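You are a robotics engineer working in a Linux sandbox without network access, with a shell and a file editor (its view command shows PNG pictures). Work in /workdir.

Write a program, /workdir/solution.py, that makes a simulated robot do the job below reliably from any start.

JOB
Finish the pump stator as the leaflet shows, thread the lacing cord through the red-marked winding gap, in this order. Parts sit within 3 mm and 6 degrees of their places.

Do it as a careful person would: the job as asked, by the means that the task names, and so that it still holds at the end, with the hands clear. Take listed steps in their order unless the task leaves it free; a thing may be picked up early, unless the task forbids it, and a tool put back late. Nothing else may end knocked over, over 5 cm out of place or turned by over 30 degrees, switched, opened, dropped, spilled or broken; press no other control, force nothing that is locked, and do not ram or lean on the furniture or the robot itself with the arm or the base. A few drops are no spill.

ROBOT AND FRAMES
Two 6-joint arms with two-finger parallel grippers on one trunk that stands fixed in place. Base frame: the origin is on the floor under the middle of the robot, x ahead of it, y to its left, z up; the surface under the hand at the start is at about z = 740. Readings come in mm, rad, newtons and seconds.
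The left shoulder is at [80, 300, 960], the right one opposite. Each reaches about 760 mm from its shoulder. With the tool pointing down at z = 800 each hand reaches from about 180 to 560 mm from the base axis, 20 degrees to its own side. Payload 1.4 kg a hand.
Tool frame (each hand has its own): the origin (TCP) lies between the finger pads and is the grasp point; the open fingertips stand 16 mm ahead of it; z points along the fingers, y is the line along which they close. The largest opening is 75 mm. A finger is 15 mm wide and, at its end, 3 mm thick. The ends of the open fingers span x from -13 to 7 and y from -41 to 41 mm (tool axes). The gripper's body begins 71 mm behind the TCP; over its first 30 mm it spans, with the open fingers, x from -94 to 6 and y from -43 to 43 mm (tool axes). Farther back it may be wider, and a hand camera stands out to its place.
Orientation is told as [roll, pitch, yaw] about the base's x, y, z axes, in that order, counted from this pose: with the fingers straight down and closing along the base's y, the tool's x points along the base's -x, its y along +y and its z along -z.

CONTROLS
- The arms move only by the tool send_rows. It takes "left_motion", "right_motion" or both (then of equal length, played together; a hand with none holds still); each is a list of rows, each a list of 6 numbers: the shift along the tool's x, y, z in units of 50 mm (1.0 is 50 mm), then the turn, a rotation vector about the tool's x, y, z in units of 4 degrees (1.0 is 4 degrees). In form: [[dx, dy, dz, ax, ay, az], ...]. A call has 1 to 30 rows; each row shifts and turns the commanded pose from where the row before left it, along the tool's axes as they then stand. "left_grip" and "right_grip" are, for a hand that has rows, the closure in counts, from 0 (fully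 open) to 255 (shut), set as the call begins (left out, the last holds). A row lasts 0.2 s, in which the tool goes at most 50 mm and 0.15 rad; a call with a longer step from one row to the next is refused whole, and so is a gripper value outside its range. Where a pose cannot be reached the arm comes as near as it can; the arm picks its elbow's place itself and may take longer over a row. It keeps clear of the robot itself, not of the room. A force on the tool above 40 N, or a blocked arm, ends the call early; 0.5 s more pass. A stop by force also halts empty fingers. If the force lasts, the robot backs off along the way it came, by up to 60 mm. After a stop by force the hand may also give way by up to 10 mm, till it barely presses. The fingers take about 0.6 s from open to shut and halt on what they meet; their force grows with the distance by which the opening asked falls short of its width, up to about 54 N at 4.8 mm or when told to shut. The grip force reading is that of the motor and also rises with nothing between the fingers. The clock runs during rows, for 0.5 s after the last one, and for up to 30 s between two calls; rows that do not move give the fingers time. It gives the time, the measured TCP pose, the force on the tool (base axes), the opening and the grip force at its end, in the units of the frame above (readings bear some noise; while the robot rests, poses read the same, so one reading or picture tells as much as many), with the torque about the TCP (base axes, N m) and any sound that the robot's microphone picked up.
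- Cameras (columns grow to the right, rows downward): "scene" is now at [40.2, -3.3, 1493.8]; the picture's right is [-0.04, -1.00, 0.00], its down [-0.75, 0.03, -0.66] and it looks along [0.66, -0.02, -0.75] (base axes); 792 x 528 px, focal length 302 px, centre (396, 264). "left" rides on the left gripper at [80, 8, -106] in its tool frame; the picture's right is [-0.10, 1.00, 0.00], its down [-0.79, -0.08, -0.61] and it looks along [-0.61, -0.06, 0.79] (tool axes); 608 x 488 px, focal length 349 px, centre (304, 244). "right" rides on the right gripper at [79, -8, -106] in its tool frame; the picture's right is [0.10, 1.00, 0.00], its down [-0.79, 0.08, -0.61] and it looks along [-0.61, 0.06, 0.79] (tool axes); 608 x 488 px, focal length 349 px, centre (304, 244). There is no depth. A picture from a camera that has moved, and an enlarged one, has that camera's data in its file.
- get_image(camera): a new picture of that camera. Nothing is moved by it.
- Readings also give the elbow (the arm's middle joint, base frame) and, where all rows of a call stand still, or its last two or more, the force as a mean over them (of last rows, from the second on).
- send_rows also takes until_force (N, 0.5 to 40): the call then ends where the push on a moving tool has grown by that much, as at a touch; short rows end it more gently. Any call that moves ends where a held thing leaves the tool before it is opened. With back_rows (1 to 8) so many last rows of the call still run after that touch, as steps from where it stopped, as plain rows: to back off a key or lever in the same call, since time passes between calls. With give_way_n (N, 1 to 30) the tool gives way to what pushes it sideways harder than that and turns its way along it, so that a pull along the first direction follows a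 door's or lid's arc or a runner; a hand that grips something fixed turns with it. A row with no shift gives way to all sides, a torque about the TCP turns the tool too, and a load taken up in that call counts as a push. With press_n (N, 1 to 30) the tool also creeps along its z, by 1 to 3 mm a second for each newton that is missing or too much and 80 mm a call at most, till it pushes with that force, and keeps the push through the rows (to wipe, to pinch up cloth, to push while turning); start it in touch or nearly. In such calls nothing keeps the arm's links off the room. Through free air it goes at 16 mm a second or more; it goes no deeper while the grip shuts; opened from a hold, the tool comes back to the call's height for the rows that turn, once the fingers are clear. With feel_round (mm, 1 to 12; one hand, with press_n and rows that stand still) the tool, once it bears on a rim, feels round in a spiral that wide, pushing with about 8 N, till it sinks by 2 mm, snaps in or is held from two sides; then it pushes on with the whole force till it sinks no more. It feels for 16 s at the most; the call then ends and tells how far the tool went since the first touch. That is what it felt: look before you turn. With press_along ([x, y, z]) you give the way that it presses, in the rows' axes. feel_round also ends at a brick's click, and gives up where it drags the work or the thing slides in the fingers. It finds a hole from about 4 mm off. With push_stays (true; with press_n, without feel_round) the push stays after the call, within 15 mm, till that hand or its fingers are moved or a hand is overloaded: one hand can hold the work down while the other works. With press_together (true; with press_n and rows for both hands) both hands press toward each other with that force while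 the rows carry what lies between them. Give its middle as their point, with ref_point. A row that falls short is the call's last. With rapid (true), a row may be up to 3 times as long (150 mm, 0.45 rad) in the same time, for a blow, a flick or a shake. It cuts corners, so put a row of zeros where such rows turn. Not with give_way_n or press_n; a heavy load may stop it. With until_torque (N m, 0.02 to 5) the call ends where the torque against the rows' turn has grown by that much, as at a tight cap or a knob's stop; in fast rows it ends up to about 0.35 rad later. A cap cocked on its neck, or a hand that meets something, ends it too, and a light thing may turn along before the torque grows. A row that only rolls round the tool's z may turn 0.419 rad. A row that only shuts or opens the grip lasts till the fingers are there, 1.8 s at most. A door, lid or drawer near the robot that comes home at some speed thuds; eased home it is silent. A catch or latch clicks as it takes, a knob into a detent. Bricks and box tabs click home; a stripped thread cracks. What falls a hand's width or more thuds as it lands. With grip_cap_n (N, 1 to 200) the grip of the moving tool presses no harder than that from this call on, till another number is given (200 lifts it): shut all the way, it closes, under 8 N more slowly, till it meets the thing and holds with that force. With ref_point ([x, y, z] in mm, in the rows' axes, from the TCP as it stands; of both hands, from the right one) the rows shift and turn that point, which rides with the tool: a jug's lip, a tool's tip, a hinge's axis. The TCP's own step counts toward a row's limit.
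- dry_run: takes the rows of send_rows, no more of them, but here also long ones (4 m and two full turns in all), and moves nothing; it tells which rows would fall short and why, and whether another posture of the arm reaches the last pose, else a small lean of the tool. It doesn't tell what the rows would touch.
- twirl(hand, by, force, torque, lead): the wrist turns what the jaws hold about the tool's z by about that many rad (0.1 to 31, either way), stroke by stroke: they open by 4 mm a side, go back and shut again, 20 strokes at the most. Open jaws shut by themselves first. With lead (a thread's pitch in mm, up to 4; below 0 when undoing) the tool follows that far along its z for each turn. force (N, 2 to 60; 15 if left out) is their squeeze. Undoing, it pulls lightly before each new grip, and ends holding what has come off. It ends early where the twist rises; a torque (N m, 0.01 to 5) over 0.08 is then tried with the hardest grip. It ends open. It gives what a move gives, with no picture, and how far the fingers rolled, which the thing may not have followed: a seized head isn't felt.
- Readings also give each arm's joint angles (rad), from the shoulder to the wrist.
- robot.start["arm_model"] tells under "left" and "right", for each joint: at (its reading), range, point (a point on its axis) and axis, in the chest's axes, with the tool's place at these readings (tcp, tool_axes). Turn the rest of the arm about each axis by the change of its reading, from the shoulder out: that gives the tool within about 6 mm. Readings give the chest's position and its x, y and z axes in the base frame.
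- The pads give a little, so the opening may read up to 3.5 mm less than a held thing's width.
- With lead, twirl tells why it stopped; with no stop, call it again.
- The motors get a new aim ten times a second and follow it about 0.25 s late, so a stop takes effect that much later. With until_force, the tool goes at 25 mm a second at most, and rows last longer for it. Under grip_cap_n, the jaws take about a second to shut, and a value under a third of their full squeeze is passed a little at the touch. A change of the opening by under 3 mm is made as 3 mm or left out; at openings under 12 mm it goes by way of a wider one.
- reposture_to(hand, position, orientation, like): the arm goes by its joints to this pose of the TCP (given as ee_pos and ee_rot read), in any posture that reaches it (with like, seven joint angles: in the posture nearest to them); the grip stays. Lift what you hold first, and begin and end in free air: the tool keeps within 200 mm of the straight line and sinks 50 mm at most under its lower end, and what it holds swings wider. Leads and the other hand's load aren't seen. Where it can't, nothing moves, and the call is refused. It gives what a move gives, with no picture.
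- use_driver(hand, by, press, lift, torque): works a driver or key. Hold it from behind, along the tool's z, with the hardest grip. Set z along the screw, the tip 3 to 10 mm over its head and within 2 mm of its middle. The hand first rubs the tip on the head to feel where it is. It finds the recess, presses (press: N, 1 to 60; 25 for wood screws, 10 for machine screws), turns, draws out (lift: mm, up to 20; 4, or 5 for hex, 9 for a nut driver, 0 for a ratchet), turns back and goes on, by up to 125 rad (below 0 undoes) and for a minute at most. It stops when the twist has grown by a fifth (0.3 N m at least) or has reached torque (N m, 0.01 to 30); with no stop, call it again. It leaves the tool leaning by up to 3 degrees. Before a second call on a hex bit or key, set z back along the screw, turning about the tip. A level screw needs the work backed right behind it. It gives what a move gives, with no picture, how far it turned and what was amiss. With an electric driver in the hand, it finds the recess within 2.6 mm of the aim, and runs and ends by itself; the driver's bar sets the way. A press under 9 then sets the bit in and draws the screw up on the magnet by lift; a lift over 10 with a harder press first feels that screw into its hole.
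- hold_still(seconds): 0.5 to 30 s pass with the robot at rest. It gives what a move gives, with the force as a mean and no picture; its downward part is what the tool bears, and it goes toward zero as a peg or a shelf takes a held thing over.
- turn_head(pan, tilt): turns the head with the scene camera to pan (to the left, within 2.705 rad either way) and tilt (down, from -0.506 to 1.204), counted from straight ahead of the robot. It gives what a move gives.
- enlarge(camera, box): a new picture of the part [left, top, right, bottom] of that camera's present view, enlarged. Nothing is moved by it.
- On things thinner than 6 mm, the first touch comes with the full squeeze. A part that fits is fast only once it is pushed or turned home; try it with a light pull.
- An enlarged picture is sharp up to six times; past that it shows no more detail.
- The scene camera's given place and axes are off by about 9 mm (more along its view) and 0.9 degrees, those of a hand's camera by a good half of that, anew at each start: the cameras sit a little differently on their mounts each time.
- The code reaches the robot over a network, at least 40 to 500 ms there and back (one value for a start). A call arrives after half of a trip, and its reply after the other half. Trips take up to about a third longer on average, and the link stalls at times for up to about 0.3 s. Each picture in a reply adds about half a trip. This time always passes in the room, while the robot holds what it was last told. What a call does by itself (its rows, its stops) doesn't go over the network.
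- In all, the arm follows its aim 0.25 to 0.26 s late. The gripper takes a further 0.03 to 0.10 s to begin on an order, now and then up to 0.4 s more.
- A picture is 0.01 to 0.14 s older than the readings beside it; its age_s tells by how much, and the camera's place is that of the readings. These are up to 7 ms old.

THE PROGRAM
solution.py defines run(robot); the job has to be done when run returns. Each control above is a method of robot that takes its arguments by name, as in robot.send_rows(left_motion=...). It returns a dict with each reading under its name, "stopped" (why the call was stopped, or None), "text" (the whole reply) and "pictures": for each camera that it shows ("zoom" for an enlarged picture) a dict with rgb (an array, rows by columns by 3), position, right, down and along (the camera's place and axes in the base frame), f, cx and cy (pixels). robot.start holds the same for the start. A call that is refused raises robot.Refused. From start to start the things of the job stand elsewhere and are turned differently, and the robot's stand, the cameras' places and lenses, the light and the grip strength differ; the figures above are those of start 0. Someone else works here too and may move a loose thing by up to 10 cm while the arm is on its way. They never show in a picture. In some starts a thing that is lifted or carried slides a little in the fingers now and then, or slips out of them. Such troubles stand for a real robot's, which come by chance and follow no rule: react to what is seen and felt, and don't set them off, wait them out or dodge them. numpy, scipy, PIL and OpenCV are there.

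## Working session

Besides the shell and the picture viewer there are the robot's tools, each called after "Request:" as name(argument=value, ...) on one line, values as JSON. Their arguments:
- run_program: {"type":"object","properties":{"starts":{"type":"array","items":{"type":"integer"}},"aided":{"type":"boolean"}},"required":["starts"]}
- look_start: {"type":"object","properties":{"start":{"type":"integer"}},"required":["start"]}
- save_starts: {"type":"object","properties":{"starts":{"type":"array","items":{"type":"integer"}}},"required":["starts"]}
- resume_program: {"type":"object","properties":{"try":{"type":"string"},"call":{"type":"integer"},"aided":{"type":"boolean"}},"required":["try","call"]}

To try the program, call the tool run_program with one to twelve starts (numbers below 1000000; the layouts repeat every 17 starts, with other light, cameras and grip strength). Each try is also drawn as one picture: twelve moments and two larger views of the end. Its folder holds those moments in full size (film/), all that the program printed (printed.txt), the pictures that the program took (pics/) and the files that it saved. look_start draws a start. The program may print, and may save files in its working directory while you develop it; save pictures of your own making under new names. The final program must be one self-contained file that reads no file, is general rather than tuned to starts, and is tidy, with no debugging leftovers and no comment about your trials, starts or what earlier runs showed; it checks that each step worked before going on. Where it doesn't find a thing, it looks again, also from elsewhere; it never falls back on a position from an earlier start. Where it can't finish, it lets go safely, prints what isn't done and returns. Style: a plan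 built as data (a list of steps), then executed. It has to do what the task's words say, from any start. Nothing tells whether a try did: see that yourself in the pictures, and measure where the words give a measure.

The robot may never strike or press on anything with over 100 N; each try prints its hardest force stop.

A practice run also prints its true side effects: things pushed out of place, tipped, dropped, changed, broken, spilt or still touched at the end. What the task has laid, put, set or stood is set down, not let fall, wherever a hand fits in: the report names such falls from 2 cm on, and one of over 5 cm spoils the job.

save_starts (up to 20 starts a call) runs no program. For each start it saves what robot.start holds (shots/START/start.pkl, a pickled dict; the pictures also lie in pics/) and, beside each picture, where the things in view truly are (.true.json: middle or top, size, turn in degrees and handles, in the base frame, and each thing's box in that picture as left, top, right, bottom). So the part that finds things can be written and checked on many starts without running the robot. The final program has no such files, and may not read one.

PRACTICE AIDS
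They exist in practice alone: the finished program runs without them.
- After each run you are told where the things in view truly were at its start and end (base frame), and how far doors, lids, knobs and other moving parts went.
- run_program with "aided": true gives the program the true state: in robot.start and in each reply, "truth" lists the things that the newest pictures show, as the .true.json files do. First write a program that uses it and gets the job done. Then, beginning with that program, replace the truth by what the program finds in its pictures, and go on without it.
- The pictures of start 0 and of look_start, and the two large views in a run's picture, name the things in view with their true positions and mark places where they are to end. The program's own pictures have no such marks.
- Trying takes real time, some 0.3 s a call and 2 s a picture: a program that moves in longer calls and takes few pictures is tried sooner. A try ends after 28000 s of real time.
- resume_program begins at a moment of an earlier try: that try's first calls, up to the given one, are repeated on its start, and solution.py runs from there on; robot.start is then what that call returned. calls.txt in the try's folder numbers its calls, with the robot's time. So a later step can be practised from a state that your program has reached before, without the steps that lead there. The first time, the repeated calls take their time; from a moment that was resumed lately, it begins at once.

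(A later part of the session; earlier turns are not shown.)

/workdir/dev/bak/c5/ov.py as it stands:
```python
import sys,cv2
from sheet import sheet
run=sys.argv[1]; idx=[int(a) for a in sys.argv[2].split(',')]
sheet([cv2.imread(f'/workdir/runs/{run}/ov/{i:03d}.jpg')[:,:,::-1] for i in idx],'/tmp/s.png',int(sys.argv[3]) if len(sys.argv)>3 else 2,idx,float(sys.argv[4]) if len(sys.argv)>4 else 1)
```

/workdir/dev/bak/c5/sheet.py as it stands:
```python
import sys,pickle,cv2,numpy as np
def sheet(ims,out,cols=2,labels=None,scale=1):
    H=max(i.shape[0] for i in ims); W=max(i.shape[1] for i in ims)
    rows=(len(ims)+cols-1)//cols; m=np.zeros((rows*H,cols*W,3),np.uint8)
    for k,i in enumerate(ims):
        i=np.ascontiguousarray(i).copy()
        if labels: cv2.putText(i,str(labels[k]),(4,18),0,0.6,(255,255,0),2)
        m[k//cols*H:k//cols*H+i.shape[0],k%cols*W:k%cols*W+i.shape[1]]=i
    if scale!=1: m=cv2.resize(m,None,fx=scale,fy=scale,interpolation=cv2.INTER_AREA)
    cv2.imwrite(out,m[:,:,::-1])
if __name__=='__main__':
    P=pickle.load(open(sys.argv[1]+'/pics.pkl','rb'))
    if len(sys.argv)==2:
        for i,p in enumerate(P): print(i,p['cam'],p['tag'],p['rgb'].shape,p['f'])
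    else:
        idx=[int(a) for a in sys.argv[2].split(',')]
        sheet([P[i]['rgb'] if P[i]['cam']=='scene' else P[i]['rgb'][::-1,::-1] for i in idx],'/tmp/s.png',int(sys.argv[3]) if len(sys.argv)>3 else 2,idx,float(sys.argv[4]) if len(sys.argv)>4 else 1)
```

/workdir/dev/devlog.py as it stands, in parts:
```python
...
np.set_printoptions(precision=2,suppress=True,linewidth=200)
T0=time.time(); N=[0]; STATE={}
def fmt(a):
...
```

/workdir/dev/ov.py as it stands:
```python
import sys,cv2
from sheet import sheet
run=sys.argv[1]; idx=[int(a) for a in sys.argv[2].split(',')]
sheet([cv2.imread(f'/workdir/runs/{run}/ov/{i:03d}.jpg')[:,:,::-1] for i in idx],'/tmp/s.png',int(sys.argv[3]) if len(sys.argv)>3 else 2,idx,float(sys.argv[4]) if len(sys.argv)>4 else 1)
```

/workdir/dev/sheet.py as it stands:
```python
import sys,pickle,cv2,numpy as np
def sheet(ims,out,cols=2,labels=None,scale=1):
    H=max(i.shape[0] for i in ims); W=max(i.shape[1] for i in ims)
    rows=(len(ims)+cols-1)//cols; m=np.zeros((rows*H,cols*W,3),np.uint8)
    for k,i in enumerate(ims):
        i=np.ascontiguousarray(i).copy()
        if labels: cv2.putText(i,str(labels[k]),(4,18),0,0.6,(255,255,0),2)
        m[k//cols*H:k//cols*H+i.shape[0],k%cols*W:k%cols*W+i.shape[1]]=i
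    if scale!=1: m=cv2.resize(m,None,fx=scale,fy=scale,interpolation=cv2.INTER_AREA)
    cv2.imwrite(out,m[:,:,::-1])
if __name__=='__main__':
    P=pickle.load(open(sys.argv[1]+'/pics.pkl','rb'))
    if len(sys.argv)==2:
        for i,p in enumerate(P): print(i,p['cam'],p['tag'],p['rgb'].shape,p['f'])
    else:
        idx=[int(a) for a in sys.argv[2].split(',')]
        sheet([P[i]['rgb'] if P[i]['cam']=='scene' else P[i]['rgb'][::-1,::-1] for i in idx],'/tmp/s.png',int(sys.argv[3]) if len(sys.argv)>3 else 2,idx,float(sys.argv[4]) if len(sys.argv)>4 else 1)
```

```bash
cd /workdir/dev; sed -i "s/T0=time.time(); N=\[0\]; STATE={}/T0=time.time(); N=[0]; STATE={'calls':0}/" devlog.py
cat > build.py <<'E'
"""concatenate the modules into one file without the development calls: build.py OUT"""
import ast,re,sys,builtins,symtable
MODULES='geom vision shapes body arm bench eyes grips hands work lace job'.split()
DEV={'log','log_truth','checkpoint'}
def strip(src):
    tree=ast.parse(src); drop=set()
    def dev(n):
        if isinstance(n,ast.Expr) and isinstance(n.value,ast.Call) and getattr(n.value.func,'id','') in DEV: return True
        if isinstance(n,(ast.For,ast.If)) and not n.orelse and all(dev(b) for b in n.body): return True
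        return isinstance(n,ast.ImportFrom) and n.module in MODULES
    for n in ast.walk(tree):
        if isinstance(n,ast.stmt) and dev(n): drop|=set(range(n.lineno,n.end_lineno+1))
    return '\n'.join(l for k,l in enumerate(src.split('\n'),1) if k not in drop).strip('\n')
head=open('/workdir/dev/header.txt').read()
text=head+'\n\n\n'.join(strip(open(f'/workdir/dev/{m}.py').read()) for m in MODULES)+'\n'
top=symtable.symtable(text,'solution','exec'); known={s.get_name() for s in top.get_symbols() if s.is_assigned() or s.is_imported() or s.is_namespace()}|set(dir(builtins))
def walk(t):
    for s in t.get_symbols():
        if s.is_global() and s.is_referenced() and s.get_name() not in known: print('UNKNOWN',s.get_name(),'in',t.get_name())
        if t.get_type()=='function' and s.is_local() and s.is_assigned() and not s.is_referenced() and s.get_name()!='_' and not any(s.get_name() in c.get_identifiers() for c in allkids(t)): print('unused',s.get_name(),'in',t.get_name())
    for c in t.get_children(): walk(c)
def allkids(t): return [k for c in t.get_children() for k in [c]+allkids(c)]
walk(top)
tree=ast.parse(text)
attrs={n.attr for n in ast.walk(tree) if isinstance(n,ast.Attribute)}|{n.id for n in ast.walk(tree) if isinstance(n,ast.Name) and isinstance(n.ctx,ast.Load)}
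defs={n.name for n in ast.walk(tree) if isinstance(n,(ast.FunctionDef,ast.ClassDef))}|{n.id for n in ast.walk(tree) if isinstance(n,ast.Name) and isinstance(n.ctx,ast.Store)}|{n.attr for n in ast.walk(tree) if isinstance(n,ast.Attribute) and isinstance(n.ctx,ast.Store)}
print('never used:',sorted(d for d in defs-attrs if d not in('run','_','__init__')))
print('self.? :',sorted({n.attr for n in ast.walk(tree) if isinstance(n,ast.Attribute) and getattr(n.value,'id','') in('self','arm','seat','part','Job','Stator','Gripper','giver','taker')}-defs))
print('long lines:',[k for k,l in enumerate(text.split('\n'),1) if len(l)>140], 'lines',text.count('\n'))
open(sys.argv[1],'w').write(text)
E
cat > header.txt <<'E'
"""Finish the pump stator as the leaflet shows, then thread the lacing cord through the red-marked winding gap.

Six wedges go into the open slots, three separators into the groove and three sleeves onto the leads of their colours;
then the bodkin takes the cord through the gap. Things are found by fitting their outlines to pictures, and the
stator serves as the reference by which the arms' errors are measured. Lengths are in mm. The plan is at the end.
"""

E
./py build.py /tmp/sol.py
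```

```text
unused beside in outline
unused reaches in best_fit
unused dx in scan
unused dy in scan
unused x in favour
unused y in favour
unused rim in balls
unused middle in balls
unused half in balls
unused outward in __init__
unused twist in straight
unused away in standing
unused tails in route
unused end in genexpr
unused first in survey
unused holds in holds_for
unused neck in __init__
unused ways in chain
unused leading in fingering
unused trouble in post
unused tilt in bore_poses
unused tools in bore_poses
unused pitch in draw_through
never used: ['CUFF', 'GREEN', 'STACK', 'box_corners']
self.? : []
long lines: [516, 1336, 2176] lines 2262
```

Request:
run_program(starts=[33,20,27,23], aided=true)

```text
start 33: the program ran to its end; ended at 1089 s after 330 calls; force stops 0; side effects: none; picture: runs/023_start33/film.png
truly, at the start (base frame, mm): slot wedge middle [446.0, 465.0, 779.0], turned -90.0 degrees; slot wedge middle [446.0, 429.0, 779.0], turned -90.0 degrees; slot wedge middle [446.0, 393.0, 779.0], turned -90.0 degrees; slot wedge middle [446.0, 357.0, 779.0], turned -90.0 degrees; slot wedge middle [446.0, 321.0, 779.0], turned -90.0 degrees; slot wedge middle [446.0, 285.0, 779.0], turned -90.0 degrees; phase separator middle [425.0, -100.0, 766.0], turned -90.0 degrees; phase separator middle [425.0, -148.0, 766.0], turned -90.0 degrees; phase separator middle [425.0, -196.0, 766.0], turned -90.0 degrees; red lead sleeve middle [425.0, -282.0, 782.0], turned -90.0 degrees; yellow lead sleeve middle [425.0, -319.0, 782.0], turned -90.0 degrees; blue lead sleeve middle [425.0, -245.0, 782.0], turned -90.0 degrees; lacing cord middle [406.0, 47.0, 772.0]; red-marked winding gap top [454.0, 104.0, 843.0], turned -45.0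 degrees; lacing bodkin middle [443.0, -6.0, 742.0], turned -90.0 degrees; blue patch lead middle [500.0, 649.0, 743.0]
truly, at the end (base frame, mm): slot wedge middle [446.0, 465.0, 779.0], turned -90.0 degrees; slot wedge middle [446.0, 429.0, 779.0], turned -90.0 degrees; slot wedge middle [446.0, 393.0, 779.0], turned -90.0 degrees; slot wedge middle [446.0, 357.0, 779.0], turned -90.0 degrees; slot wedge middle [446.0, 321.0, 779.0], turned -90.0 degrees; slot wedge middle [446.0, 285.0, 779.0], turned -90.0 degrees; phase separator middle [425.0, -100.0, 766.0], turned -90.0 degrees; phase separator middle [425.0, -148.0, 766.0], turned -90.0 degrees; phase separator middle [425.0, -196.0, 766.0], turned -90.0 degrees; red lead sleeve middle [425.0, -282.0, 782.0], turned -90.0 degrees; yellow lead sleeve middle [425.0, -319.0, 782.0], turned -90.0 degrees; blue lead sleeve middle [425.0, -245.0, 782.0], turned -90.0 degrees; lacing cord middle [427.0, 50.0, 772.0]; red-marked winding gap top [454.0, 104.0, 843.0], turned -45.0 degrees; pump stator leaflet middle [758.0, 133.0, 873.0], turned -85.0 degrees; lacing bodkin middle [441.0, -6.0, 742.0], turned -90.0 degrees
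gave up bodkin in the marked gap the lacing bodkin is not where it should be
exception

start 20: the program ran to its end; ended at 304 s after 107 calls; force stops 0; side effects: ws bodkin is still touched; picture: runs/023_start20/film.png
truly, at the start (base frame, mm): slot wedge middle [546.0, 315.0, 779.0], turned -90.0 degrees; slot wedge middle [546.0, 279.0, 779.0], turned -90.0 degrees; slot wedge middle [546.0, 243.0, 779.0], turned -90.0 degrees; slot wedge middle [546.0, 207.0, 779.0], turned -90.0 degrees; slot wedge middle [546.0, 171.0, 779.0], turned -90.0 degrees; slot wedge middle [546.0, 135.0, 779.0], turned -90.0 degrees; phase separator middle [525.0, -250.0, 766.0], turned -90.0 degrees; phase separator middle [525.0, -298.0, 766.0], turned -90.0 degrees; phase separator middle [525.0, -346.0, 766.0], turned -90.0 degrees; red lead sleeve middle [525.0, -432.0, 782.0], turned -90.0 degrees; yellow lead sleeve middle [525.0, -469.0, 782.0], turned -90.0 degrees; blue lead sleeve middle [525.0, -395.0, 782.0], turned -90.0 degrees; lacing cord middle [503.0, -104.0, 772.0]; red-marked winding gap top [554.0, -46.0, 843.0], turned -45.0 degrees; yellow patch lead middle [500.0, 499.0, 743.0]; blue patch lead middle [600.0, 499.0, 743.0]
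truly, at the end (base frame, mm): slot wedge middle [546.0, 315.0, 779.0], turned -90.0 degrees; slot wedge middle [546.0, 279.0, 779.0], turned -90.0 degrees; slot wedge middle [546.0, 243.0, 779.0], turned -90.0 degrees; slot wedge middle [546.0, 207.0, 779.0], turned -90.0 degrees; slot wedge middle [546.0, 171.0, 779.0], turned -90.0 degrees; slot wedge middle [546.0, 135.0, 779.0], turned -90.0 degrees; lacing cord middle [428.0, -47.0, 849.0]; red-marked winding gap top [554.0, -46.0, 843.0], turned -45.0 degrees; lacing bodkin middle [383.0, -29.0, 940.0], turned -157.0 degrees; yellow patch lead middle [500.0, 499.0, 743.0]; yellow plug middle [474.0, 610.0, 746.0], turned 0.0 degrees; yellow plug middle [526.0, 610.0, 746.0], turned 0.0 degrees; blue patch lead middle [600.0, 499.0, 743.0]; blue plug middle [574.0, 610.0, 746.0], turned 0.0 degrees
gave up bodkin in the marked gap the left camera has no place to look from

start 27: the program ran to its end; ended at 1190 s after 603 calls; force stops 1, the hardest at 40 N; side effects: ws paper2 on the floor; picture: runs/023_start27/film.png
truly, at the start (base frame, mm): slot wedge middle [496.0, 265.0, 779.0], turned -90.0 degrees; slot wedge middle [496.0, 229.0, 779.0], turned -90.0 degrees; slot wedge middle [496.0, 193.0, 779.0], turned -90.0 degrees; slot wedge middle [496.0, 157.0, 779.0], turned -90.0 degrees; slot wedge middle [496.0, 121.0, 779.0], turned -90.0 degrees; slot wedge middle [496.0, 85.0, 779.0], turned -90.0 degrees; phase separator middle [475.0, -300.0, 766.0], turned -90.0 degrees; phase separator middle [475.0, -348.0, 766.0], turned -90.0 degrees; phase separator middle [475.0, -396.0, 766.0], turned -90.0 degrees; red lead sleeve middle [475.0, -482.0, 782.0], turned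 -90.0 degrees; yellow lead sleeve middle [475.0, -519.0, 782.0], turned -90.0 degrees; blue lead sleeve middle [475.0, -445.0, 782.0], turned -90.0 degrees; lacing cord middle [451.0, -154.0, 772.0]; red-marked winding gap top [504.0, -96.0, 843.0], turned -45.0 degrees; yellow patch lead middle [450.0, 449.0, 743.0]; blue patch lead middle [550.0, 449.0, 743.0]
truly, at the end (base frame, mm): slot wedge middle [496.0, 265.0, 779.0], turned -90.0 degrees; slot wedge middle [496.0, 229.0, 779.0], turned -90.0 degrees; slot wedge middle [496.0, 193.0, 779.0], turned -90.0 degrees; slot wedge middle [496.0, 157.0, 779.0], turned -90.0 degrees; slot wedge middle [496.0, 121.0, 779.0], turned -90.0 degrees; slot wedge middle [496.0, 85.0, 779.0], turned -90.0 degrees; phase separator middle [601.0, -32.0, 867.0], turned -68.0 degrees; phase separator middle [600.0, -76.0, 867.0], turned -114.0 degrees; red lead sleeve middle [570.0, 6.0, 896.0], turned 38.0 degrees; yellow lead sleeve middle [545.0, 11.0, 896.0], turned -33.0 degrees; blue lead sleeve middle [520.0, 6.0, 896.0], turned -54.0 degrees; lacing cord middle [451.0, -154.0, 772.0]; red-marked winding gap top [504.0, -96.0, 843.0], turned -45.0 degrees; yellow patch lead middle [450.0, 449.0, 743.0]; yellow plug middle [424.0, 560.0, 746.0], turned 0.0 degrees; yellow plug middle [476.0, 560.0, 746.0], turned 0.0 degrees
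gave up phase separator at -67.5 degrees the phase separator is not where it should be

start 23: the program ran to its end; ended at 163 s after 58 calls; force stops 0; side effects: ws wedge1 is still touched; picture: runs/023_start23/film.png
truly, at the start (base frame, mm): slot wedge middle [496.0, 415.0, 779.0], turned -90.0 degrees; slot wedge middle [496.0, 379.0, 779.0], turned -90.0 degrees; slot wedge middle [496.0, 343.0, 779.0], turned -90.0 degrees; slot wedge middle [496.0, 307.0, 779.0], turned -90.0 degrees; slot wedge middle [496.0, 271.0, 779.0], turned -90.0 degrees; slot wedge middle [496.0, 235.0, 779.0], turned -90.0 degrees; phase separator middle [475.0, -150.0, 766.0], turned -90.0 degrees; phase separator middle [475.0, -198.0, 766.0], turned -90.0 degrees; phase separator middle [475.0, -246.0, 766.0], turned -90.0 degrees; red lead sleeve middle [475.0, -332.0, 782.0], turned -90.0 degrees; yellow lead sleeve middle [475.0, -369.0, 782.0], turned -90.0 degrees; blue lead sleeve middle [475.0, -295.0, 782.0], turned -90.0 degrees; lacing cord middle [451.0, -5.0, 772.0]; red-marked winding gap top [504.0, 54.0, 843.0], turned -45.0 degrees; yellow patch lead middle [450.0, 599.0, 743.0]; yellow plug middle [424.0, 710.0, 746.0], turned 0.0 degrees
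truly, at the end (base frame, mm): slot wedge middle [319.0, -7.0, 893.0], turned -93.0 degrees; slot wedge middle [496.0, 343.0, 779.0], turned -90.0 degrees; slot wedge middle [496.0, 307.0, 779.0], turned -90.0 degrees; slot wedge middle [496.0, 271.0, 779.0], turned -90.0 degrees; slot wedge middle [496.0, 235.0, 779.0], turned -90.0 degrees; phase separator middle [475.0, -150.0, 766.0], turned -90.0 degrees; phase separator middle [475.0, -198.0, 766.0], turned -90.0 degrees; phase separator middle [475.0, -246.0, 766.0], turned -90.0 degrees; red lead sleeve middle [475.0, -332.0, 782.0], turned -90.0 degrees; yellow lead sleeve middle [475.0, -369.0, 782.0], turned -90.0 degrees; blue lead sleeve middle [475.0, -295.0, 782.0], turned -90.0 degrees; lacing cord middle [451.0, -5.0, 772.0]; lacing bodkin middle [473.0, -70.0, 755.0], turned -85.0 degrees; pump stator leaflet middle [775.0, 102.0, 873.0], turned -73.0 degrees
gave up slot wedge at 56.25 degrees the right camera has no place to look from
```

```bash
cd /workdir/runs; cat > /workdir/dev/lg <<'E'
#!/bin/bash
# lg RUN FROM_PATTERN [N] [WIDTH]: the log without the small moves
sed -n "/$2/,\$p" /workdir/runs/$1/log.txt | grep -v "  lead \|  settle \|^  \(File\|  \)\|^Traceback\|^ *$" | head -${3:-60} | cut -c1-${4:-170}
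E
chmod +x /workdir/dev/lg; ../dev/lg 023_start23 "===== 4" 40 220; grep "=====" 023_start27/log.txt
```

```text
  109 c25 t87 ===== 4 finding the parts MB 139 
  109 c25 t87 CHECKPOINT 25 step 4 
  117 c28 t97 blue sleeve [((0.2), ([ 35.,  59., -75.])), ((0.17), ([ 32.,  75., -75.])), ((0.11), ([ 12.,  79., -75.])), ((0.09), ([ -1.,  63., -75.])), ((0.06), ([-55., 218., -75.]))] 
  117 c28 t97 yellow sleeve [((0.18), ([-52., 211., -75.])), ((0.15), ([-52., 139., -75.])), ((0.14), ([ 32.,  71., -75.])), ((0.13), ([ 16.,  73., -75.])), ((0.12), ([ -2.,  58., -75.])), ((0.11), ([-53., 283., -75.]))]
  118 c28 t97 red sleeve [((0.39), ([-50., 213., -75.])), ((0.37), ([-50., 249., -75.])), ((0.36), ([-50., 140., -75.])), ((0.34), ([-49., 176., -75.])), ((0.3), ([-51., 284., -75.])), ((0.27), ([-51., 319., -75.])), ((0
  118 c28 t97 phase separator [] 
  118 c28 t97 slot wedge [((0.66), ([-53., 280., -87.])), ((0.65), ([-53., 316., -87.])), ((0.64), ([-53., 173., -87.])), ((0.64), ([-53., 138., -87.])), ((0.64), ([-53., 209., -87.])), ((0.62), ([-53., 245., -87.])), ((
  121 c29 t97 blue sleeve [((0.77), ([ -68., -391.,  -75.])), ((0.2), ([ 35.,  59., -75.])), ((0.17), ([ 32.,  75., -75.])), ((0.11), ([ 12.,  79., -75.])), ((0.09), ([ -1.,  63., -75.])), ((0.06), ([-55., 218., -75.]))]
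  121 c29 t97 yellow sleeve [((0.18), ([-52., 211., -75.])), ((0.15), ([-52., 139., -75.])), ((0.14), ([ 32.,  71., -75.])), ((0.13), ([ 16.,  73., -75.])), ((0.13), ([ -73., -397.,  -75.])), ((0.12), ([ -2.,  58., -75.]
  121 c29 t97 red sleeve [((0.39), ([-50., 213., -75.])), ((0.37), ([-50., 249., -75.])), ((0.36), ([-50., 140., -75.])), ((0.34), ([-49., 176., -75.])), ((0.3), ([-51., 284., -75.])), ((0.27), ([-51., 319., -75.])), ((0
  121 c29 t97 phase separator [((0.49), ([ -68., -342.,  -83.])), ((0.48), ([ -68., -342.,  -83.])), ((0.48), ([ -68., -245.,  -83.])), ((0.46), ([ -68., -293.,  -83.])), ((0.15), ([ -86., -182.,  -83.])), ((0.14), ([ -8
  122 c29 t97 slot wedge [((0.66), ([-53., 280., -87.])), ((0.65), ([-53., 316., -87.])), ((0.64), ([-53., 173., -87.])), ((0.64), ([-53., 138., -87.])), ((0.64), ([-53., 209., -87.])), ((0.62), ([-53., 245., -87.])), ((
  124 c30 t97 blue sleeve [((0.77), ([ -68., -391.,  -75.])), ((0.75), ([ -68., -391.,  -75.])), ((0.75), ([ -68., -391.,  -75.])), ((0.2), ([ 35.,  59., -75.])), ((0.17), ([ 32.,  75., -75.])), ((0.11), ([ 12.,  79., -7
  124 c30 t97 yellow sleeve [((0.71), ([ -67., -466.,  -75.])), ((0.69), ([ -67., -466.,  -75.])), ((0.18), ([-52., 211., -75.])), ((0.15), ([-52., 139., -75.])), ((0.14), ([ 32.,  71., -75.])), ((0.13), ([ 16.,  73., -7
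  124 c30 t97 red sleeve [((0.78), ([ -67., -429.,  -75.])), ((0.39), ([-50., 213., -75.])), ((0.37), ([-50., 249., -75.])), ((0.36), ([-50., 140., -75.])), ((0.34), ([-49., 176., -75.])), ((0.3), ([-51., 284., -75.])), 
  125 c30 t97 phase separator [((0.52), ([ -68., -342.,  -83.])), ((0.49), ([ -68., -342.,  -83.])), ((0.48), ([ -68., -342.,  -83.])), ((0.48), ([ -68., -245.,  -83.])), ((0.46), ([ -68., -293.,  -83.])), ((0.44), ([ -6
  125 c30 t97 slot wedge [((0.66), ([-53., 280., -87.])), ((0.65), ([-53., 316., -87.])), ((0.64), ([-53., 173., -87.])), ((0.64), ([-53., 138., -87.])), ((0.64), ([-53., 209., -87.])), ((0.63), ([ -71., -426.,  -87.])),
  130 c31 t97 lying lacing bodkin [((0.28), (0.65), ([ -66., -167.,  -87.]), ([ 0.1, -1. ,  0. ])), ((0.23), (0.5), ([ 58., -31., -87.]), ([-0.83,  0.56, -0.  ])), ((0.22), (0.48), ([ 23., -11., -87.]), ([-0.31,  0.95,  
  130 c31 t97 ===== 5 slot wedge at 56.25 degrees MB 373 
  130 c31 t97 CHECKPOINT 31 step 5 
  137 c31 t97 chain 86.47 [('left', 4), ('right', 36), ('left', 61), ('right', 6)] 33.00 
  137 c31 t97 vantage left 1.00 1 [-85.37 101.96 121.43] 
  149 c33 t116 look left slot wedge 1.00 86 [ 7.36  5.9  -1.29  1.11 -1.56  0.93] [1.81 1.96 1.68] [ov13]
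  158 c37 t124 look left slot wedge 1.00 81 [ 0.92 -0.82 -1.07  0.48  0.32 -0.58] [1.07 0.17 0.16] [ov14]
  170 c43 t137 closed 7.80 [-0.17  0.12  0.95  0.01 -0.14 -0.01] [0.42 0.28 0.33] 
  178 c45 t140 held slot wedge 0.98 107 [-0.33  0.19  0.62  0.28  0.39 -0.06] [ov15]
  178 c45 t140 chain 85.72 [('left', 64), ('right', 36), ('left', 61), ('right', 6)] 33.00 
  194 c47 t148 held slot wedge 0.99 108 [-0.5   0.06  0.72  0.13  0.22 -0.05] [ov16]
  194 c47 t148 CHECKPOINT 47 meeting 
  197 c48 t148 TROUBLE the right camera has no place to look from Traceback (most recent call last):
arm.Trouble: the right camera has no place to look from
 [ov17]
  197 c48 t148 CHECKPOINT 48 trouble 
  198 c48 t148 chain 85.72 [('left', 64), ('right', 36), ('left', 61), ('right', 6)] 33.00 
  200 c49 t148 held slot wedge 1.00 109 [-0.48  0.02  0.72  0.09  0.23 -0.05] [ov18]
  200 c49 t148 CHECKPOINT 49 meeting 
  203 c50 t148 TROUBLE the right camera has no place to look from Traceback (most recent call last):
arm.Trouble: the right camera has no place to look from
 [ov19]
  203 c50 t148 CHECKPOINT 50 trouble 
    0 c0 t0 ===== 0 finding the hands' cameras MB 97 
    8 c4 t6 ===== 1 finding the stator MB 120 
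   11 c6 t6 ===== 2 measuring the left arm MB 136 
   55 c16 t40 ===== 3 measuring the right arm MB 136 
  101 c27 t79 ===== 4 finding the parts MB 136 
  120 c33 t86 ===== 11 phase separator at 22.5 degrees MB 370 
  387 c123 t242 ===== 12 phase separator at -22.5 degrees MB 370 
  526 c169 t308 ===== 13 phase separator at -67.5 degrees MB 370 
 1870 c369 t867 ===== 14 red sleeve on its lead MB 370 
 2044 c440 t966 ===== 15 yellow sleeve on its lead MB 370 
 2241 c520 t1072 ===== 16 blue sleeve on its lead MB 370 
 2424 c600 t1178 ===== 21 clearing the hands MB 370 
```

```bash
cd /workdir/runs; grep "=====\|TROUBLE\|STOPPED\|TEXT\|SLID\|SEATED\|TRUTH\|chain\|fingering\|nudged\|ENTRY\|RELEASE" 023_start27/log.txt | cut -c1-200 | sed -n '6,90p'
```

```text
  120 c33 t86 ===== 11 phase separator at 22.5 degrees MB 370 
  122 c33 t86 chain 24.73 [('left', 68)] 0.00 
  172 c45 t122 chain 14.29 [('left', 144)] 0.00 
  234 c64 t150 SLID 
  261 c77 t162 ENTRY True -6.79 [2.3 0.9 0. ] 
  276 c84 t169 RELEASE ((5.735815780443065), ([2.54, 0.46, 0.  ])) 
  286 c88 t175 SEATED 0.93 122 [-0.73 -0.31 -0.16 -0.05 10.7   1.16] 
  286 c88 t175 TRUTH pse a22.0 r61.5 z33 t10 y-68 
  291 c88 t175 fingering 96 1.44 left [ 0.48 -0.82 -0.31] [-6.17 -2.56  0.    0.    0.    0.  ] 
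  322 c101 t199 nudged [ 0.38  0.15 -0.95  0.32  0.48 -0.12] [ov56]
  330 c105 t204 SEATED 0.84 137 [ 0.71 -0.2  -0.02  0.14 -6.68  0.12] 
  330 c105 t204 TRUTH pse a22.2 r58.3 z33 t10 y-68 
  335 c105 t204 fingering 110 -1.78 right [ 0.32  0.56 -0.77] [4.75 1.97 0.   0.   0.   0.  ] 
  380 c120 t237 nudged [-1.   -0.26  0.06  0.2  -0.25 -0.07] [ov64]
  387 c123 t242 SEATED 0.83 68 [ 1.4  -0.14 -0.12 -0.03  0.12 -0.28] 
  387 c123 t242 TRUTH pse a22.3 r60.5 z32 t0 y-68 
  387 c123 t242 ===== 12 phase separator at -22.5 degrees MB 370 
  388 c123 t242 chain 6.01 [('right', 29)] 0.00 
  417 c133 t262 chain 1.22 [('right', 144)] 0.00 
  478 c151 t286 SLID by watcher 
  500 c159 t295 ENTRY True -9.14 [ 0.14 -1.03  0.  ] 
  516 c165 t302 RELEASE ((0.6559555532700792), ([ 0.13, -1.11,  0.  ])) 
  526 c169 t308 SEATED 0.76 130 [ 0.31 -0.7   0.1   1.47  0.78 -1.02] 
  526 c169 t308 TRUTH pse a22.3 r60.5 z32 t0 y-68 | pse a-20.9 r58.9 z32 t0 y-114 
  526 c169 t308 ===== 13 phase separator at -67.5 degrees MB 370 
  527 c169 t308 chain 4.93 [('right', 28)] 0.00 
  556 c180 t330 chain 0.00 [('right', 144)] 0.00 
  617 c202 t356 TROUBLE the phase separator is not where it should be Traceback (most recent call last):
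    elif self.insert(chain, seat):
    if self.enter(arm, seat, chain, attempt < 2):
  879 c235 t458 TROUBLE the phase separator is not where it should be Traceback (most recent call last):
    chain = self.plan_for(seat)
 1135 c271 t561 TROUBLE the phase separator is not where it should be Traceback (most recent call last):
    chain = self.plan_for(seat)
 1379 c304 t666 STOPPED stopped in row 6 (left hand): the force on the tool passed its limit at 40 N (the readings are from after the stop); the commanded pose is now the measured one 
 1380 c305 t666 TROUBLE the left arm was stopped: stopped in row 6 (left hand): the force on the tool passed its limit at 40 N (the readings are from after the stop); the commanded pose is now the mea
    chain = self.plan_for(seat)
 1633 c338 t770 TROUBLE the phase separator is not where it should be Traceback (most recent call last):
    chain = self.plan_for(seat)
 1870 c369 t867 TROUBLE the phase separator is not where it should be Traceback (most recent call last):
    chain = self.plan_for(seat)
 1870 c369 t867 ===== 14 red sleeve on its lead MB 370 
 1870 c369 t867 chain 0.32 [('right', 13)] 3.00 
 1876 c370 t874 TEXT ['heard: thud, thud, thud'] 
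 1896 c379 t888 chain 0.35 [('right', 40)] 3.00 
 1942 c397 t914 ENTRY False -9.60 [-0.25  0.06  0.  ] 
 1975 c412 t931 ENTRY False -6.41 [0.34 0.5  0.  ] 
 2012 c427 t949 ENTRY False -9.25 [-0.18  0.15  0.  ] 
 2037 c437 t960 RELEASE ((2.4592030485046763), ([0.44, 0.52, 0.  ])) 
 2044 c440 t966 SEATED 0.76 90 [-0.18  0.52 -0.41  0.14  0.27 -0.04] 
 2044 c440 t966 TRUTH rsl a67.7 r65.9 z61 t0 y38 
 2044 c440 t966 ===== 15 yellow sleeve on its lead MB 370 
 2044 c440 t966 chain 0.40 [('right', 3)] 3.00 
 2072 c451 t986 chain 0.41 [('right', 40)] 3.00 
 2121 c469 t1011 ENTRY False -7.82 [0.08 0.06 0.  ] 
 2176 c492 t1037 ENTRY False -7.77 [-0.14  0.07  0.  ] 
 2213 c508 t1056 ENTRY False -10.57 [-0.48 -0.21  0.  ] 
 2233 c517 t1067 RELEASE ((3.520261769593205), ([0.37, 0.4 , 0.  ])) 
 2241 c520 t1072 SEATED 0.85 101 [ 0.27  0.23  0.24  0.89 -0.29 -0.02] 
 2241 c520 t1072 TRUTH rsl a67.7 r65.9 z61 t0 y38 | ysl a90.0 r66.0 z61 t0 y-33 
 2241 c520 t1072 ===== 16 blue sleeve on its lead MB 370 
 2242 c520 t1072 chain 0.00 [('right', 3)] 3.00 
 2266 c530 t1091 chain 0.00 [('right', 40)] 3.00 
 2311 c548 t1116 ENTRY False -8.48 [0.16 0.11 0.  ] 
 2364 c572 t1144 ENTRY False -6.14 [0.56 0.34 0.  ] 
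 2396 c587 t1162 ENTRY False -6.24 [0.46 0.26 0.  ] 
 2417 c597 t1174 RELEASE ((3.1458799225442746), ([0.66, 0.25, 0.  ])) 
 2424 c600 t1178 SEATED 0.97 112 [-0.19  0.35 -0.3   0.77 -0.24 -0.07] 
 2424 c600 t1178 TRUTH rsl a67.7 r65.9 z61 t0 y38 | ysl a90.0 r66.0 z61 t0 y-33 | bsl a112.3 r65.9 z61 t0 y-54 
 2424 c600 t1178 ===== 21 clearing the hands MB 370 
 2437 c603 t1190 TRUTH pse a22.3 r60.5 z32 t0 y-68 | pse a-20.9 r58.9 z32 t0 y-114 | phase separator [-730. -350. -833.] t90 y52 | rsl a67.7 r65.9 z61 t0 y38 | ysl a90.0 r66.0 z61 t0 y-33 | bsl a112.3
```

```bash
cd /workdir/runs; sed -n '/===== 13/,/c204 /p' 023_start27/log.txt | grep -v "^  File\|^    " | cut -c1-170 | sed -n '8,75p'; sed -n '195,204p' 023_start27/calls.txt | cut -c1-200
```

```text
  544 c175 t323   settle [-1.87  1.05 -1.46] [-1.06  0.21  0.98] 
  545 c176 t325   settle [0.93 0.44 1.45] [ 1.31 -0.99 -0.36] 
  547 c177 t326   settle [0.83 0.04 1.15] [-1.39  0.46 -0.18] 
  550 c178 t328 closed 0.50 [ 0.77  0.81  0.88 -0.25  0.16  0.26] [ 1.64 -1.05 -0.05] 
  556 c180 t330   wide 0.66 53 [-0.3   0.17  0.77  0.84  0.28  0.23] 
  556 c180 t330 held phase separator 0.66 52 [-0.26  0.56  0.47  0.69  0.26  0.13] [ov101]
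  556 c180 t330 chain 0.00 [('right', 144)] 0.00 
  566 c181 t336 vantage left 0.94 1 [-92.08 307.27 110.74] 
  566 c181 t336 CHECKPOINT 181 approach 
  568 c182 t336 stator right 0.60 291 [-0.41 -1.28 -0.1   0.17  0.12 -0.22] [ov102]
  568 c182 t336 held phase separator 0.81 64 [-0.02  0.17  0.18  0.14  0.08 -0.09] [ov103]
  571 c183 t336 stator left 0.60 275 [-0.02  0.02 -0.38 -0.33 -0.12 -0.03] [ov104]
  571 c183 t336   wide 0.83 0.68 -> 0.82 0.69 [-0.27  0.2   0.47  0.46 -0.47 -0.03] 
  571 c183 t336 watched 0.83 101 [-0.22  0.02  0.42  0.23 -0.51 -0.01] [ov105]
  571 c183 t336   lead 26.83 [-0.86 -0.99  0.  ] lag [-0.87  0.6   2.89] [-1.12 -0.31 -0.76] 
  575 c184 t339   lead 13.80 [ 0.03 -0.54  0.  ] lag [-0.55  0.37  2.47] [2.5  0.54 0.78] 
  577 c185 t340   lead 8.16 [-0.27 -0.81  0.  ] lag [-0.72 -0.12  1.27] [3.46 1.3  1.16] 
  579 c186 t342   lead 2.84 [ 1.01 -0.37  0.  ] lag [ 0.33 -0.18  2.48] [3.32 1.33 0.54] 
  581 c187 t343   lead 3.31 [-0.37 -0.52  0.  ] lag [-0.26 -0.51 -0.42] [-0.21 -0.2   0.69] 
  583 c188 t344   lead 0.41 [ 0.14 -0.7   0.  ] lag [ 0.03 -1.   -0.02] [1.1  0.36 0.81] 
  585 c189 t344 stator right 0.53 129 [-0.11  0.05 -0.32 -0.07  0.02  0.07] [ov106]
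  585 c189 t344 held phase separator 0.86 69 [-0.09  0.44  0.35  0.53  0.07  0.15] [ov107]
  587 c190 t344 stator left 0.64 188 [ 0.05 -0.33 -0.06 -0.09  0.03  0.04] [ov108]
  587 c190 t344 watched 0.97 118 [-0.17 -0.1   0.13 -0.19 -0.06  0.  ] [ov109]
  587 c190 t344   lead 7.68 [-0.05 -0.64  0.  ] lag [ 0.03 -1.   -0.02] [1.1  0.36 0.81] 
  591 c191 t346   lead 5.62 [-0.52 -0.42  0.  ] lag [-0.39 -1.17 -0.93] [0.93 0.5  0.68] 
  593 c192 t348   lead -0.01 [0.26 0.4  0.  ] lag [-0.   -0.6   1.86] [3.75 1.62 0.74] 
  594 c193 t348 stator right 0.50 102 [ 0.14 -0.12 -0.01 -0.04 -0.03  0.05] [ov110]
  594 c193 t348 held phase separator 0.90 71 [-0.12  0.34  0.38  0.26  0.11  0.04] [ov111]
  596 c194 t348 stator left 0.63 205 [ 0.05 -0.1  -0.03 -0.   -0.03 -0.01] [ov112]
  597 c194 t348 watched 0.94 115 [-0.17 -0.07  0.2  -0.08 -0.28  0.05] [ov113]
  597 c194 t348 AT 4.09 [-0.57 -0.33  0.  ] 
  597 c194 t348 CHECKPOINT 194 mouth 
  597 c194 t348   lead 12.09 [0.57 0.33 0.  ] lag [-0.   -0.6   1.86] [3.75 1.62 0.74] 
  600 c195 t350   lead 11.48 [-0.24 -0.84  0.  ] lag [-0.25 -1.5  -0.45] [1.09 0.6  1.13] 
  602 c196 t351   lead 9.08 [-0.24  0.42  0.  ] lag [-0.39 -0.79 -1.05] [1.5  0.6  0.66] 
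  605 c197 t352   lead 8.10 [-0.55  0.01  0.  ] lag [-0.83 -0.84 -3.06] [0.4  0.01 0.9 ] 
  607 c198 t354   lead 4.71 [-0.24  0.12  0.  ] lag [-0.85 -0.72 -2.66] [0.49 0.15 0.46] 
  610 c199 t355   lead 2.14 [-0.31  0.24  0.  ] lag [-0.99 -0.53 -2.56] [1.3  0.77 1.17] 
  613 c200 t356   lead -1.58 [ 0.32 -0.19  0.  ] lag [-0.57 -0.88 -1.  ] [1.13 0.56 0.79] 
  614 c201 t356 stator right 0.55 107 [-0.1   0.34 -0.14 -0.04 -0.04  0.05] [ov114]
  615 c201 t356   wide 0.14 2 [-0.09 -0.29 -0.06 -0.24  0.1  -0.01] 
  615 c201 t356 held phase separator 0.29 4 [-0.08 -0.02 -0.   -0.01  0.08  0.01] [ov115]
  617 c202 t356 TROUBLE the phase separator is not where it should be Traceback (most recent call last):
arm.Lost: the phase separator is not where it should be
 [ov116]
  617 c202 t356 CHECKPOINT 202 trouble 
  650 c206 t370 lying phase separator [((0.19), (0.48), ([163.,  19., -87.]), ([0.93, 0.38, 0.  ])), ((0.19), (0.47), ([163.,  18., -87.]), ([-0.93, -0.37, -0.  ])), ((0.
  661 c207 t370 lying phase separator [((0.12), (0.38), ([ -8., -80., -87.]), ([-0.15, -0.99,  0.  ])), ((0.12), (0.38), ([-10., -80., -87.]), ([0.15, 0.99, 0.  ])), ((0.
  672 c208 t370 lying phase separator [((0.1), (0.38), ([ -76., -144.,  -87.]), ([-1., -0., -0.])), ((0.08), (0.28), ([ -53., -154.,  -87.]), ([ 1.  , -0.01,  0.  ])), ((
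  682 c209 t370 lying phase separator [((0.18), (0.53), ([ 70.,  70., -87.]), ([-0.08,  1.  ,  0.  ])), ((0.17), (0.52), ([ 70.,  70., -87.]), ([ 0.08, -1.  , -0.  ])), (
  693 c210 t370 lying phase separator [((0.12), (0.43), ([ -55., -467.,  -87.]), ([ 0.73,  0.68, -0.  ])), ((0.11), (0.43), ([ -55., -467.,  -87.]), ([-0.73, -0.69,  0.  
  704 c211 t370 lying phase separator [((0.08), (0.27), ([-37.,  69., -87.]), ([ 0.53, -0.85,  0.  ])), ((0.08), (0.26), ([-74., -25., -87.]), ([-0.91, -0.42, -0.  ])), (
  715 c212 t370 lying phase separator [] [ov123]
  727 c213 t370 lying phase separator [((0.2), (0.44), ([ -42., -478.,  -87.]), ([0.75, 0.66, 0.  ])), ((0.2), (0.44), ([ -42., -478.,  -87.]), ([-0.75, -0.66,  0.  ])), 
  737 c214 t370 lying phase separator [((0.21), (0.65), ([-78., 483., -87.]), ([-1.  ,  0.01, -0.  ])), ((0.21), (0.64), ([-78., 483., -87.]), ([-1.  , -0.01,  0.  ])), (
  737 c214 t370 vantage left 1.00 1 [ -0.86 -54.51 195.3 ] 
  752 c216 t408 rests 0.00 0 [0. 0. 0. 0. 0. 0.] [ov126]
  753 c216 t408 study [(0, (0.29), (0.26), ([-77.3, 483.8, -88.5]), ([ 1.  , -0.01,  0.05])), (0, (0.32), (0.28), ([-78.8, 480.8, -86.4]), ([ 0.01, -1.  , -0.06]))] [ov12
  753 c216 t408 vantage right 0.00 41 [-153.38 -147.12  274.87] 
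  768 c218 t413 lying phase separator [((0.18), (0.5), ([168.,  85., -87.]), ([ 0.82, -0.57,  0.  ])), ((0.18), (0.5), ([168.,  85., -87.]), ([-0.82,  0.57, -0.  ])), ((0
  768 c218 t413 vantage right 1.00 1 [ -40.59 -111.36  330.15] 
  781 c220 t418 lying phase separator [((0.2), (0.49), ([  4.,  33., -87.]), ([0.76, 0.65, 0.01])), ((0.21), (0.48), ([  5.,  33., -87.]), ([0.8, 0.6, 0. ])), ((0.2), (0.
  781 c220 t418 vantage right 1.00 1 [-141.11  -12.88  326.09] 
  794 c222 t424 lying phase separator [] [ov130]
  794 c222 t424 vantage left 1.00 1 [-115.12  108.5   293.37] 
  807 c224 t430 lying phase separator [] [ov131]
  807 c224 t430 vantage right 1.00 1 [-64.55 -49.87 295.93] 
195 350.1 s send_rows
196 351.3 s send_rows
197 352.5 s send_rows
198 353.7 s send_rows
199 354.9 s send_rows
200 356.3 s send_rows
201 356.4 s enlarge
202 357.2 s enlarge
203 360.6 s send_rows
204 365.4 s send_rows
```

```bash
cd /workdir/dev; ./py ov.py 023_start27 111,113,115,116,56,64 3 0.62
```

```text
(no output)
```

View /tmp/s.png

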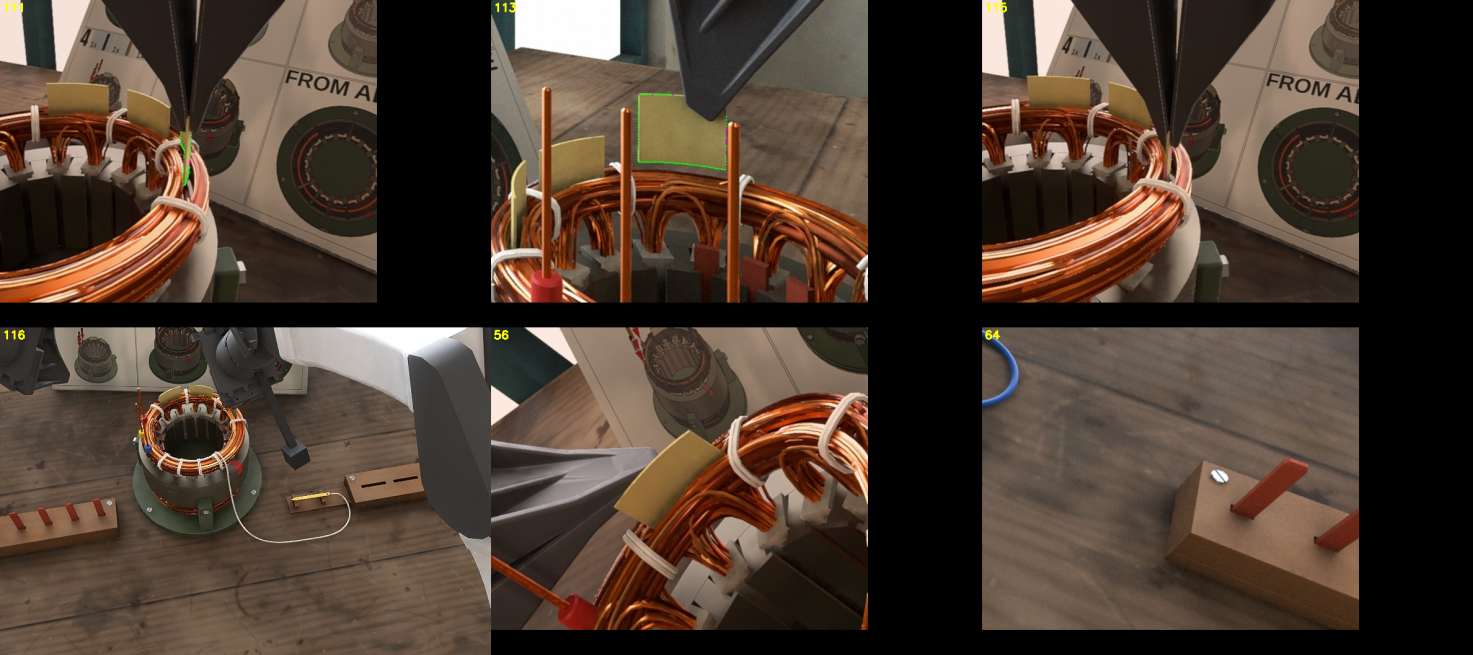

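```bash
cd /workdir/runs; grep -c "no post" 023_start27/log.txt; grep "no post" 023_start27/log.txt | head -8 | cut -c1-120; grep -B12 STOPPED 023_start27/log.txt | cut -c1-150 | tail -8; echo; ../dev/lg 023_start33 "===== 17" 42 230 | grep -v "CHECKP\|vantage"
```

```text
4
  356 c107 t221 no post the left camera has no place to look from 
 1906 c380 t895 no post the left camera has no place to look from 
 2082 c452 t992 no post the left camera has no place to look from 
 2277 c531 t1097 no post the left camera has no place to look from 
 1331 c297 t642 vantage left 1.00 1 [ -26.4  -230.33  289.91] 
 1343 c299 t648 lying phase separator [((0.18), (0.48), ([-127.,  615.,  -87.]), ([-1.  , -0.02, -0.  ])), ((0.18), (0.48), ([-127.,  615.,  -87.]), (
 1343 c299 t648 vantage left 1.00 1 [-175.2    39.93  258.88] 
 1355 c301 t655 lying phase separator [] [ov183]
 1355 c301 t655 vantage left 1.00 1 [-134.04 -139.32  259.47] 
 1370 c303 t661 lying phase separator [((0.22), (0.74), ([  7., 800., -87.]), ([-0.88,  0.48,  0.  ])), ((0.21), (0.73), ([  7., 801., -87.]), ([ 0.88
 1370 c303 t661 vantage left 1.00 1 [-42.07 -71.95 205.49] 
 1379 c304 t666 STOPPED stopped in row 6 (left hand): the force on the tool passed its limit at 40 N (the readings are from after the stop); the comma

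  189 c42 t128 ===== 17 finding the bodkin MB 370 
  197 c44 t134 lying lacing bodkin [((0.2), (0.44), ([ 26., -30., -87.]), ([-0.7 ,  0.72, -0.  ])), ((0.21), (0.42), ([ 15., -17., -87.]), ([-0.48,  0.88,  0.  ])), ((0.19), (0.44), ([ 16., -24., -87.]), ([-0.66,  0.76,  0.  ])), 
  213 c46 t146 rests 0.89 143 [-3.17 -5.35  2.76  0.02 -0.14 -0.22] [ov23]
  223 c46 t146 study [(0, (0.56), (0.66), ([ -53.4, -149. ,  -91. ]), ([ 1.  , -0.01, -0.02])), (0, (0.59), (0.69), ([ -52.6, -149.5,  -93.5]), ([ 0.01, -1.  , -0.07])), (0, (0.65), (0.78), ([ -53.4, -149. ,  -91. ]), ([-1.  ,  0.
  238 c48 t161 rests 0.78 170 [-1.22 -4.12  1.8  -0.13 -0.25  0.15] [ov25]
  240 c48 t161 study [((0.95), (0.69), (0.78), ([ -52.7, -149.6,  -94.6]), ([-1.  ,  0.01,  0.  ])), ((0.89), (0.67), (0.91), ([ -52.3, -149.7,  -95.2]), ([ 0.  , -1.  , -0.02])), ((0.89), (0.67), (0.91), ([ -52.3, -149.7,  -95.2]
  240 c48 t161 TRUTH lacing bodkin [ -52. -151.  -93.] t90 y-90 
  240 c48 t161 ===== 18 bodkin in the marked gap MB 370 
  258 c48 t161 fingering 61 -0.51 right [ 0.14  0.24 -0.96] [0. 0. 0. 0. 0. 0.] 
  283 c51 t194 look right lacing bodkin 0.62 37 [-2.75 -0.22 -0.53 -0.19 -0.01  0.13] [0.97 1.03 2.8 ] [ov27]
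  291 c55 t202 look right lacing bodkin 0.43 29 [-0.15  0.6   2.17  0.81  0.1   0.07] [1.31 0.28 1.71] [ov28]
  325 c67 t227 lying lacing bodkin [((0.24), (0.51), ([ 30., -34., -87.]), ([-0.76,  0.65, -0.  ])), ((0.19), (0.43), ([ 27., -36., -87.]), ([ 0.71, -0.71,  0.  ])), ((0.18), (0.43), ([ 20., -24., -87.]), ([-0.58,  0.82,  0.  ])),
  331 c68 t227 lying lacing bodkin [((0.13), (0.37), ([ -54., -146.,  -87.]), ([ 0.02, -1.  ,  0.  ])), ((0.12), (0.39), ([ -54., -151.,  -87.]), ([-0.01,  1.  , -0.  ])), ((0.09), (0.29), ([ -54., -167.,  -87.]), ([ 0.06, -1.  , 
  338 c69 t227 lying lacing bodkin [((0.12), (0.27), ([ -44., -484.,  -87.]), ([ 0.77, -0.64, -0.  ])), ((0.1), (0.26), ([ -56., -474.,  -87.]), ([ 0.79, -0.62, -0.  ])), ((0.1), (0.25), ([ -41., -487.,  -87.]), ([-0.76,  0.65,  0
  344 c70 t227 lying lacing bodkin [((0.22), (0.4), ([ 85., 103., -87.]), ([-0.91, -0.41,  0.  ])), ((0.19), (0.45), ([ 21., -30., -87.]), ([-0.72,  0.69,  0.  ])), ((0.2), (0.42), ([ 76.,  94., -87.]), ([-0.8, -0.6,  0. ])), ((0.
  350 c71 t227 lying lacing bodkin [((0.25), (0.54), ([156.,  13., -87.]), ([0.25, 0.97, 0.  ])), ((0.26), (0.48), ([151.,  -4., -87.]), ([-0.29, -0.96,  0.  ])), ((0.24), (0.46), ([153.,   5., -87.]), ([ 0.32,  0.95, -0.  ])), ((
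  356 c72 t227 lying lacing bodkin [((0.21), (0.4), ([ -43., -485.,  -87.]), ([ 0.75, -0.66, -0.  ])), ((0.18), (0.36), ([ -41., -487.,  -87.]), ([ 0.74, -0.67,  0.  ])), ((0.15), (0.33), ([ -36., -491.,  -87.]), ([-0.75,  0.66,  
  364 c74 t249 rests 0.00 0 [0. 0. 0. 0. 0. 0.] [ov35]
  365 c74 t249 study [(0, (0.01), (0.0), ([ -42.7, -485.4,  -87.1]), ([ 1.,  0., -0.])), (0, 0.0, 0.0, ([ -42.7, -485.4,  -87.1]), ([ 0., -1., -0.])), (0, (0.01), (0.0), ([ -42.7, -485.4,  -87.1]), ([-1., -0., -0.])), (0, 0.0, 0.0
  370 c75 t249 lying lacing bodkin [((0.18), (0.57), ([-31., -54., -87.]), ([ 0.75, -0.66,  0.  ])), ((0.18), (0.45), ([-47., -35., -87.]), ([-0.6,  0.8, -0. ])), ((0.15), (0.42), ([-44., -38., -87.]), ([ 0.6, -0.8,  0. ])), ((0.1
  376 c76 t249 lying lacing bodkin [] [ov38]
  381 c77 t249 lying lacing bodkin [((0.27), (0.47), ([155.,  24., -87.]), ([0.1, 1. , 0. ])), ((0.24), (0.46), ([155.,  10., -87.]), ([ 0.29,  0.96, -0.  ])), ((0.23), (0.46), ([155.,  10., -87.]), ([ 0.29,  0.96, -0.  ])), ((0.2
  391 c79 t264 lying lacing bodkin [((0.23), (0.37), ([ -57., -150.,  -87.]), ([ 0.02, -1.  , -0.  ])), ((0.19), (0.43), ([ -57., -151.,  -87.]), ([-0.,  1.,  0.])), ((0.18), (0.44), ([ -57., -151.,  -87.]), ([-0., -1.,  0.])), ((
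  399 c81 t270 rests 0.91 158 [-2.62 -4.72  2.4  -0.03 -0.19 -0.08] [ov41]
  408 c81 t270 study [(0, (0.39), (0.41), ([ -55.9, -152.8,  -87.2]), ([ 1., -0.,  0.])), (0, (0.63), (0.86), ([ -54. , -149.8,  -90.2]), ([ 0.02, -0.98, -0.2 ])), (0, (0.45), (0.53), ([ -54.4, -150. ,  -89.4]), ([-0.98,  0.01, -0
  423 c83 t283 rests 0.82 179 [-1.58 -4.4   2.1  -0.01 -0.31  0.2 ] [ov43]
  426 c83 t283 study [((0.96), (0.73), (0.92), ([ -52.6, -149.2,  -95. ]), ([-0.02,  1.  , -0.02])), ((0.92), (0.73), (0.9), ([ -52.6, -149.2,  -95. ]), ([ 0.02, -1.  , -0.02])), ((0.74), (0.72), (0.85), ([ -52.8, -149.2,  -94.4])
  426 c83 t283 TRUTH lacing bodkin [ -53. -151.  -93.] t90 y-90 
  435 c83 t283 fingering 136 -1.20 right [ 0.24  0.14 -0.96] [0. 0. 0. 0. 0. 0.] 
  463 c87 t308 look right lacing bodkin 0.83 49 [-1.96 -2.03 -2.84  0.07  0.13 -0.11] [1.38 1.1  2.11] [ov45]
  470 c90 t315 look right lacing bodkin 0.58 52 [-0.93  0.45 -1.95  0.33 -0.37  0.08] [1.54 1.23 1.95] [ov46]
  511 c104 t343 lying lacing bodkin [((0.22), (0.45), ([ 16., -24., -87.]), ([-0.65,  0.76,  0.  ])), ((0.21), (0.47), ([ 30., -35., -87.]), ([-0.76,  0.65, -0.  ])), ((0.21), (0.44), ([ 27., -36., -87.]), ([ 0.7 , -0.71,  0.  ]))
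```

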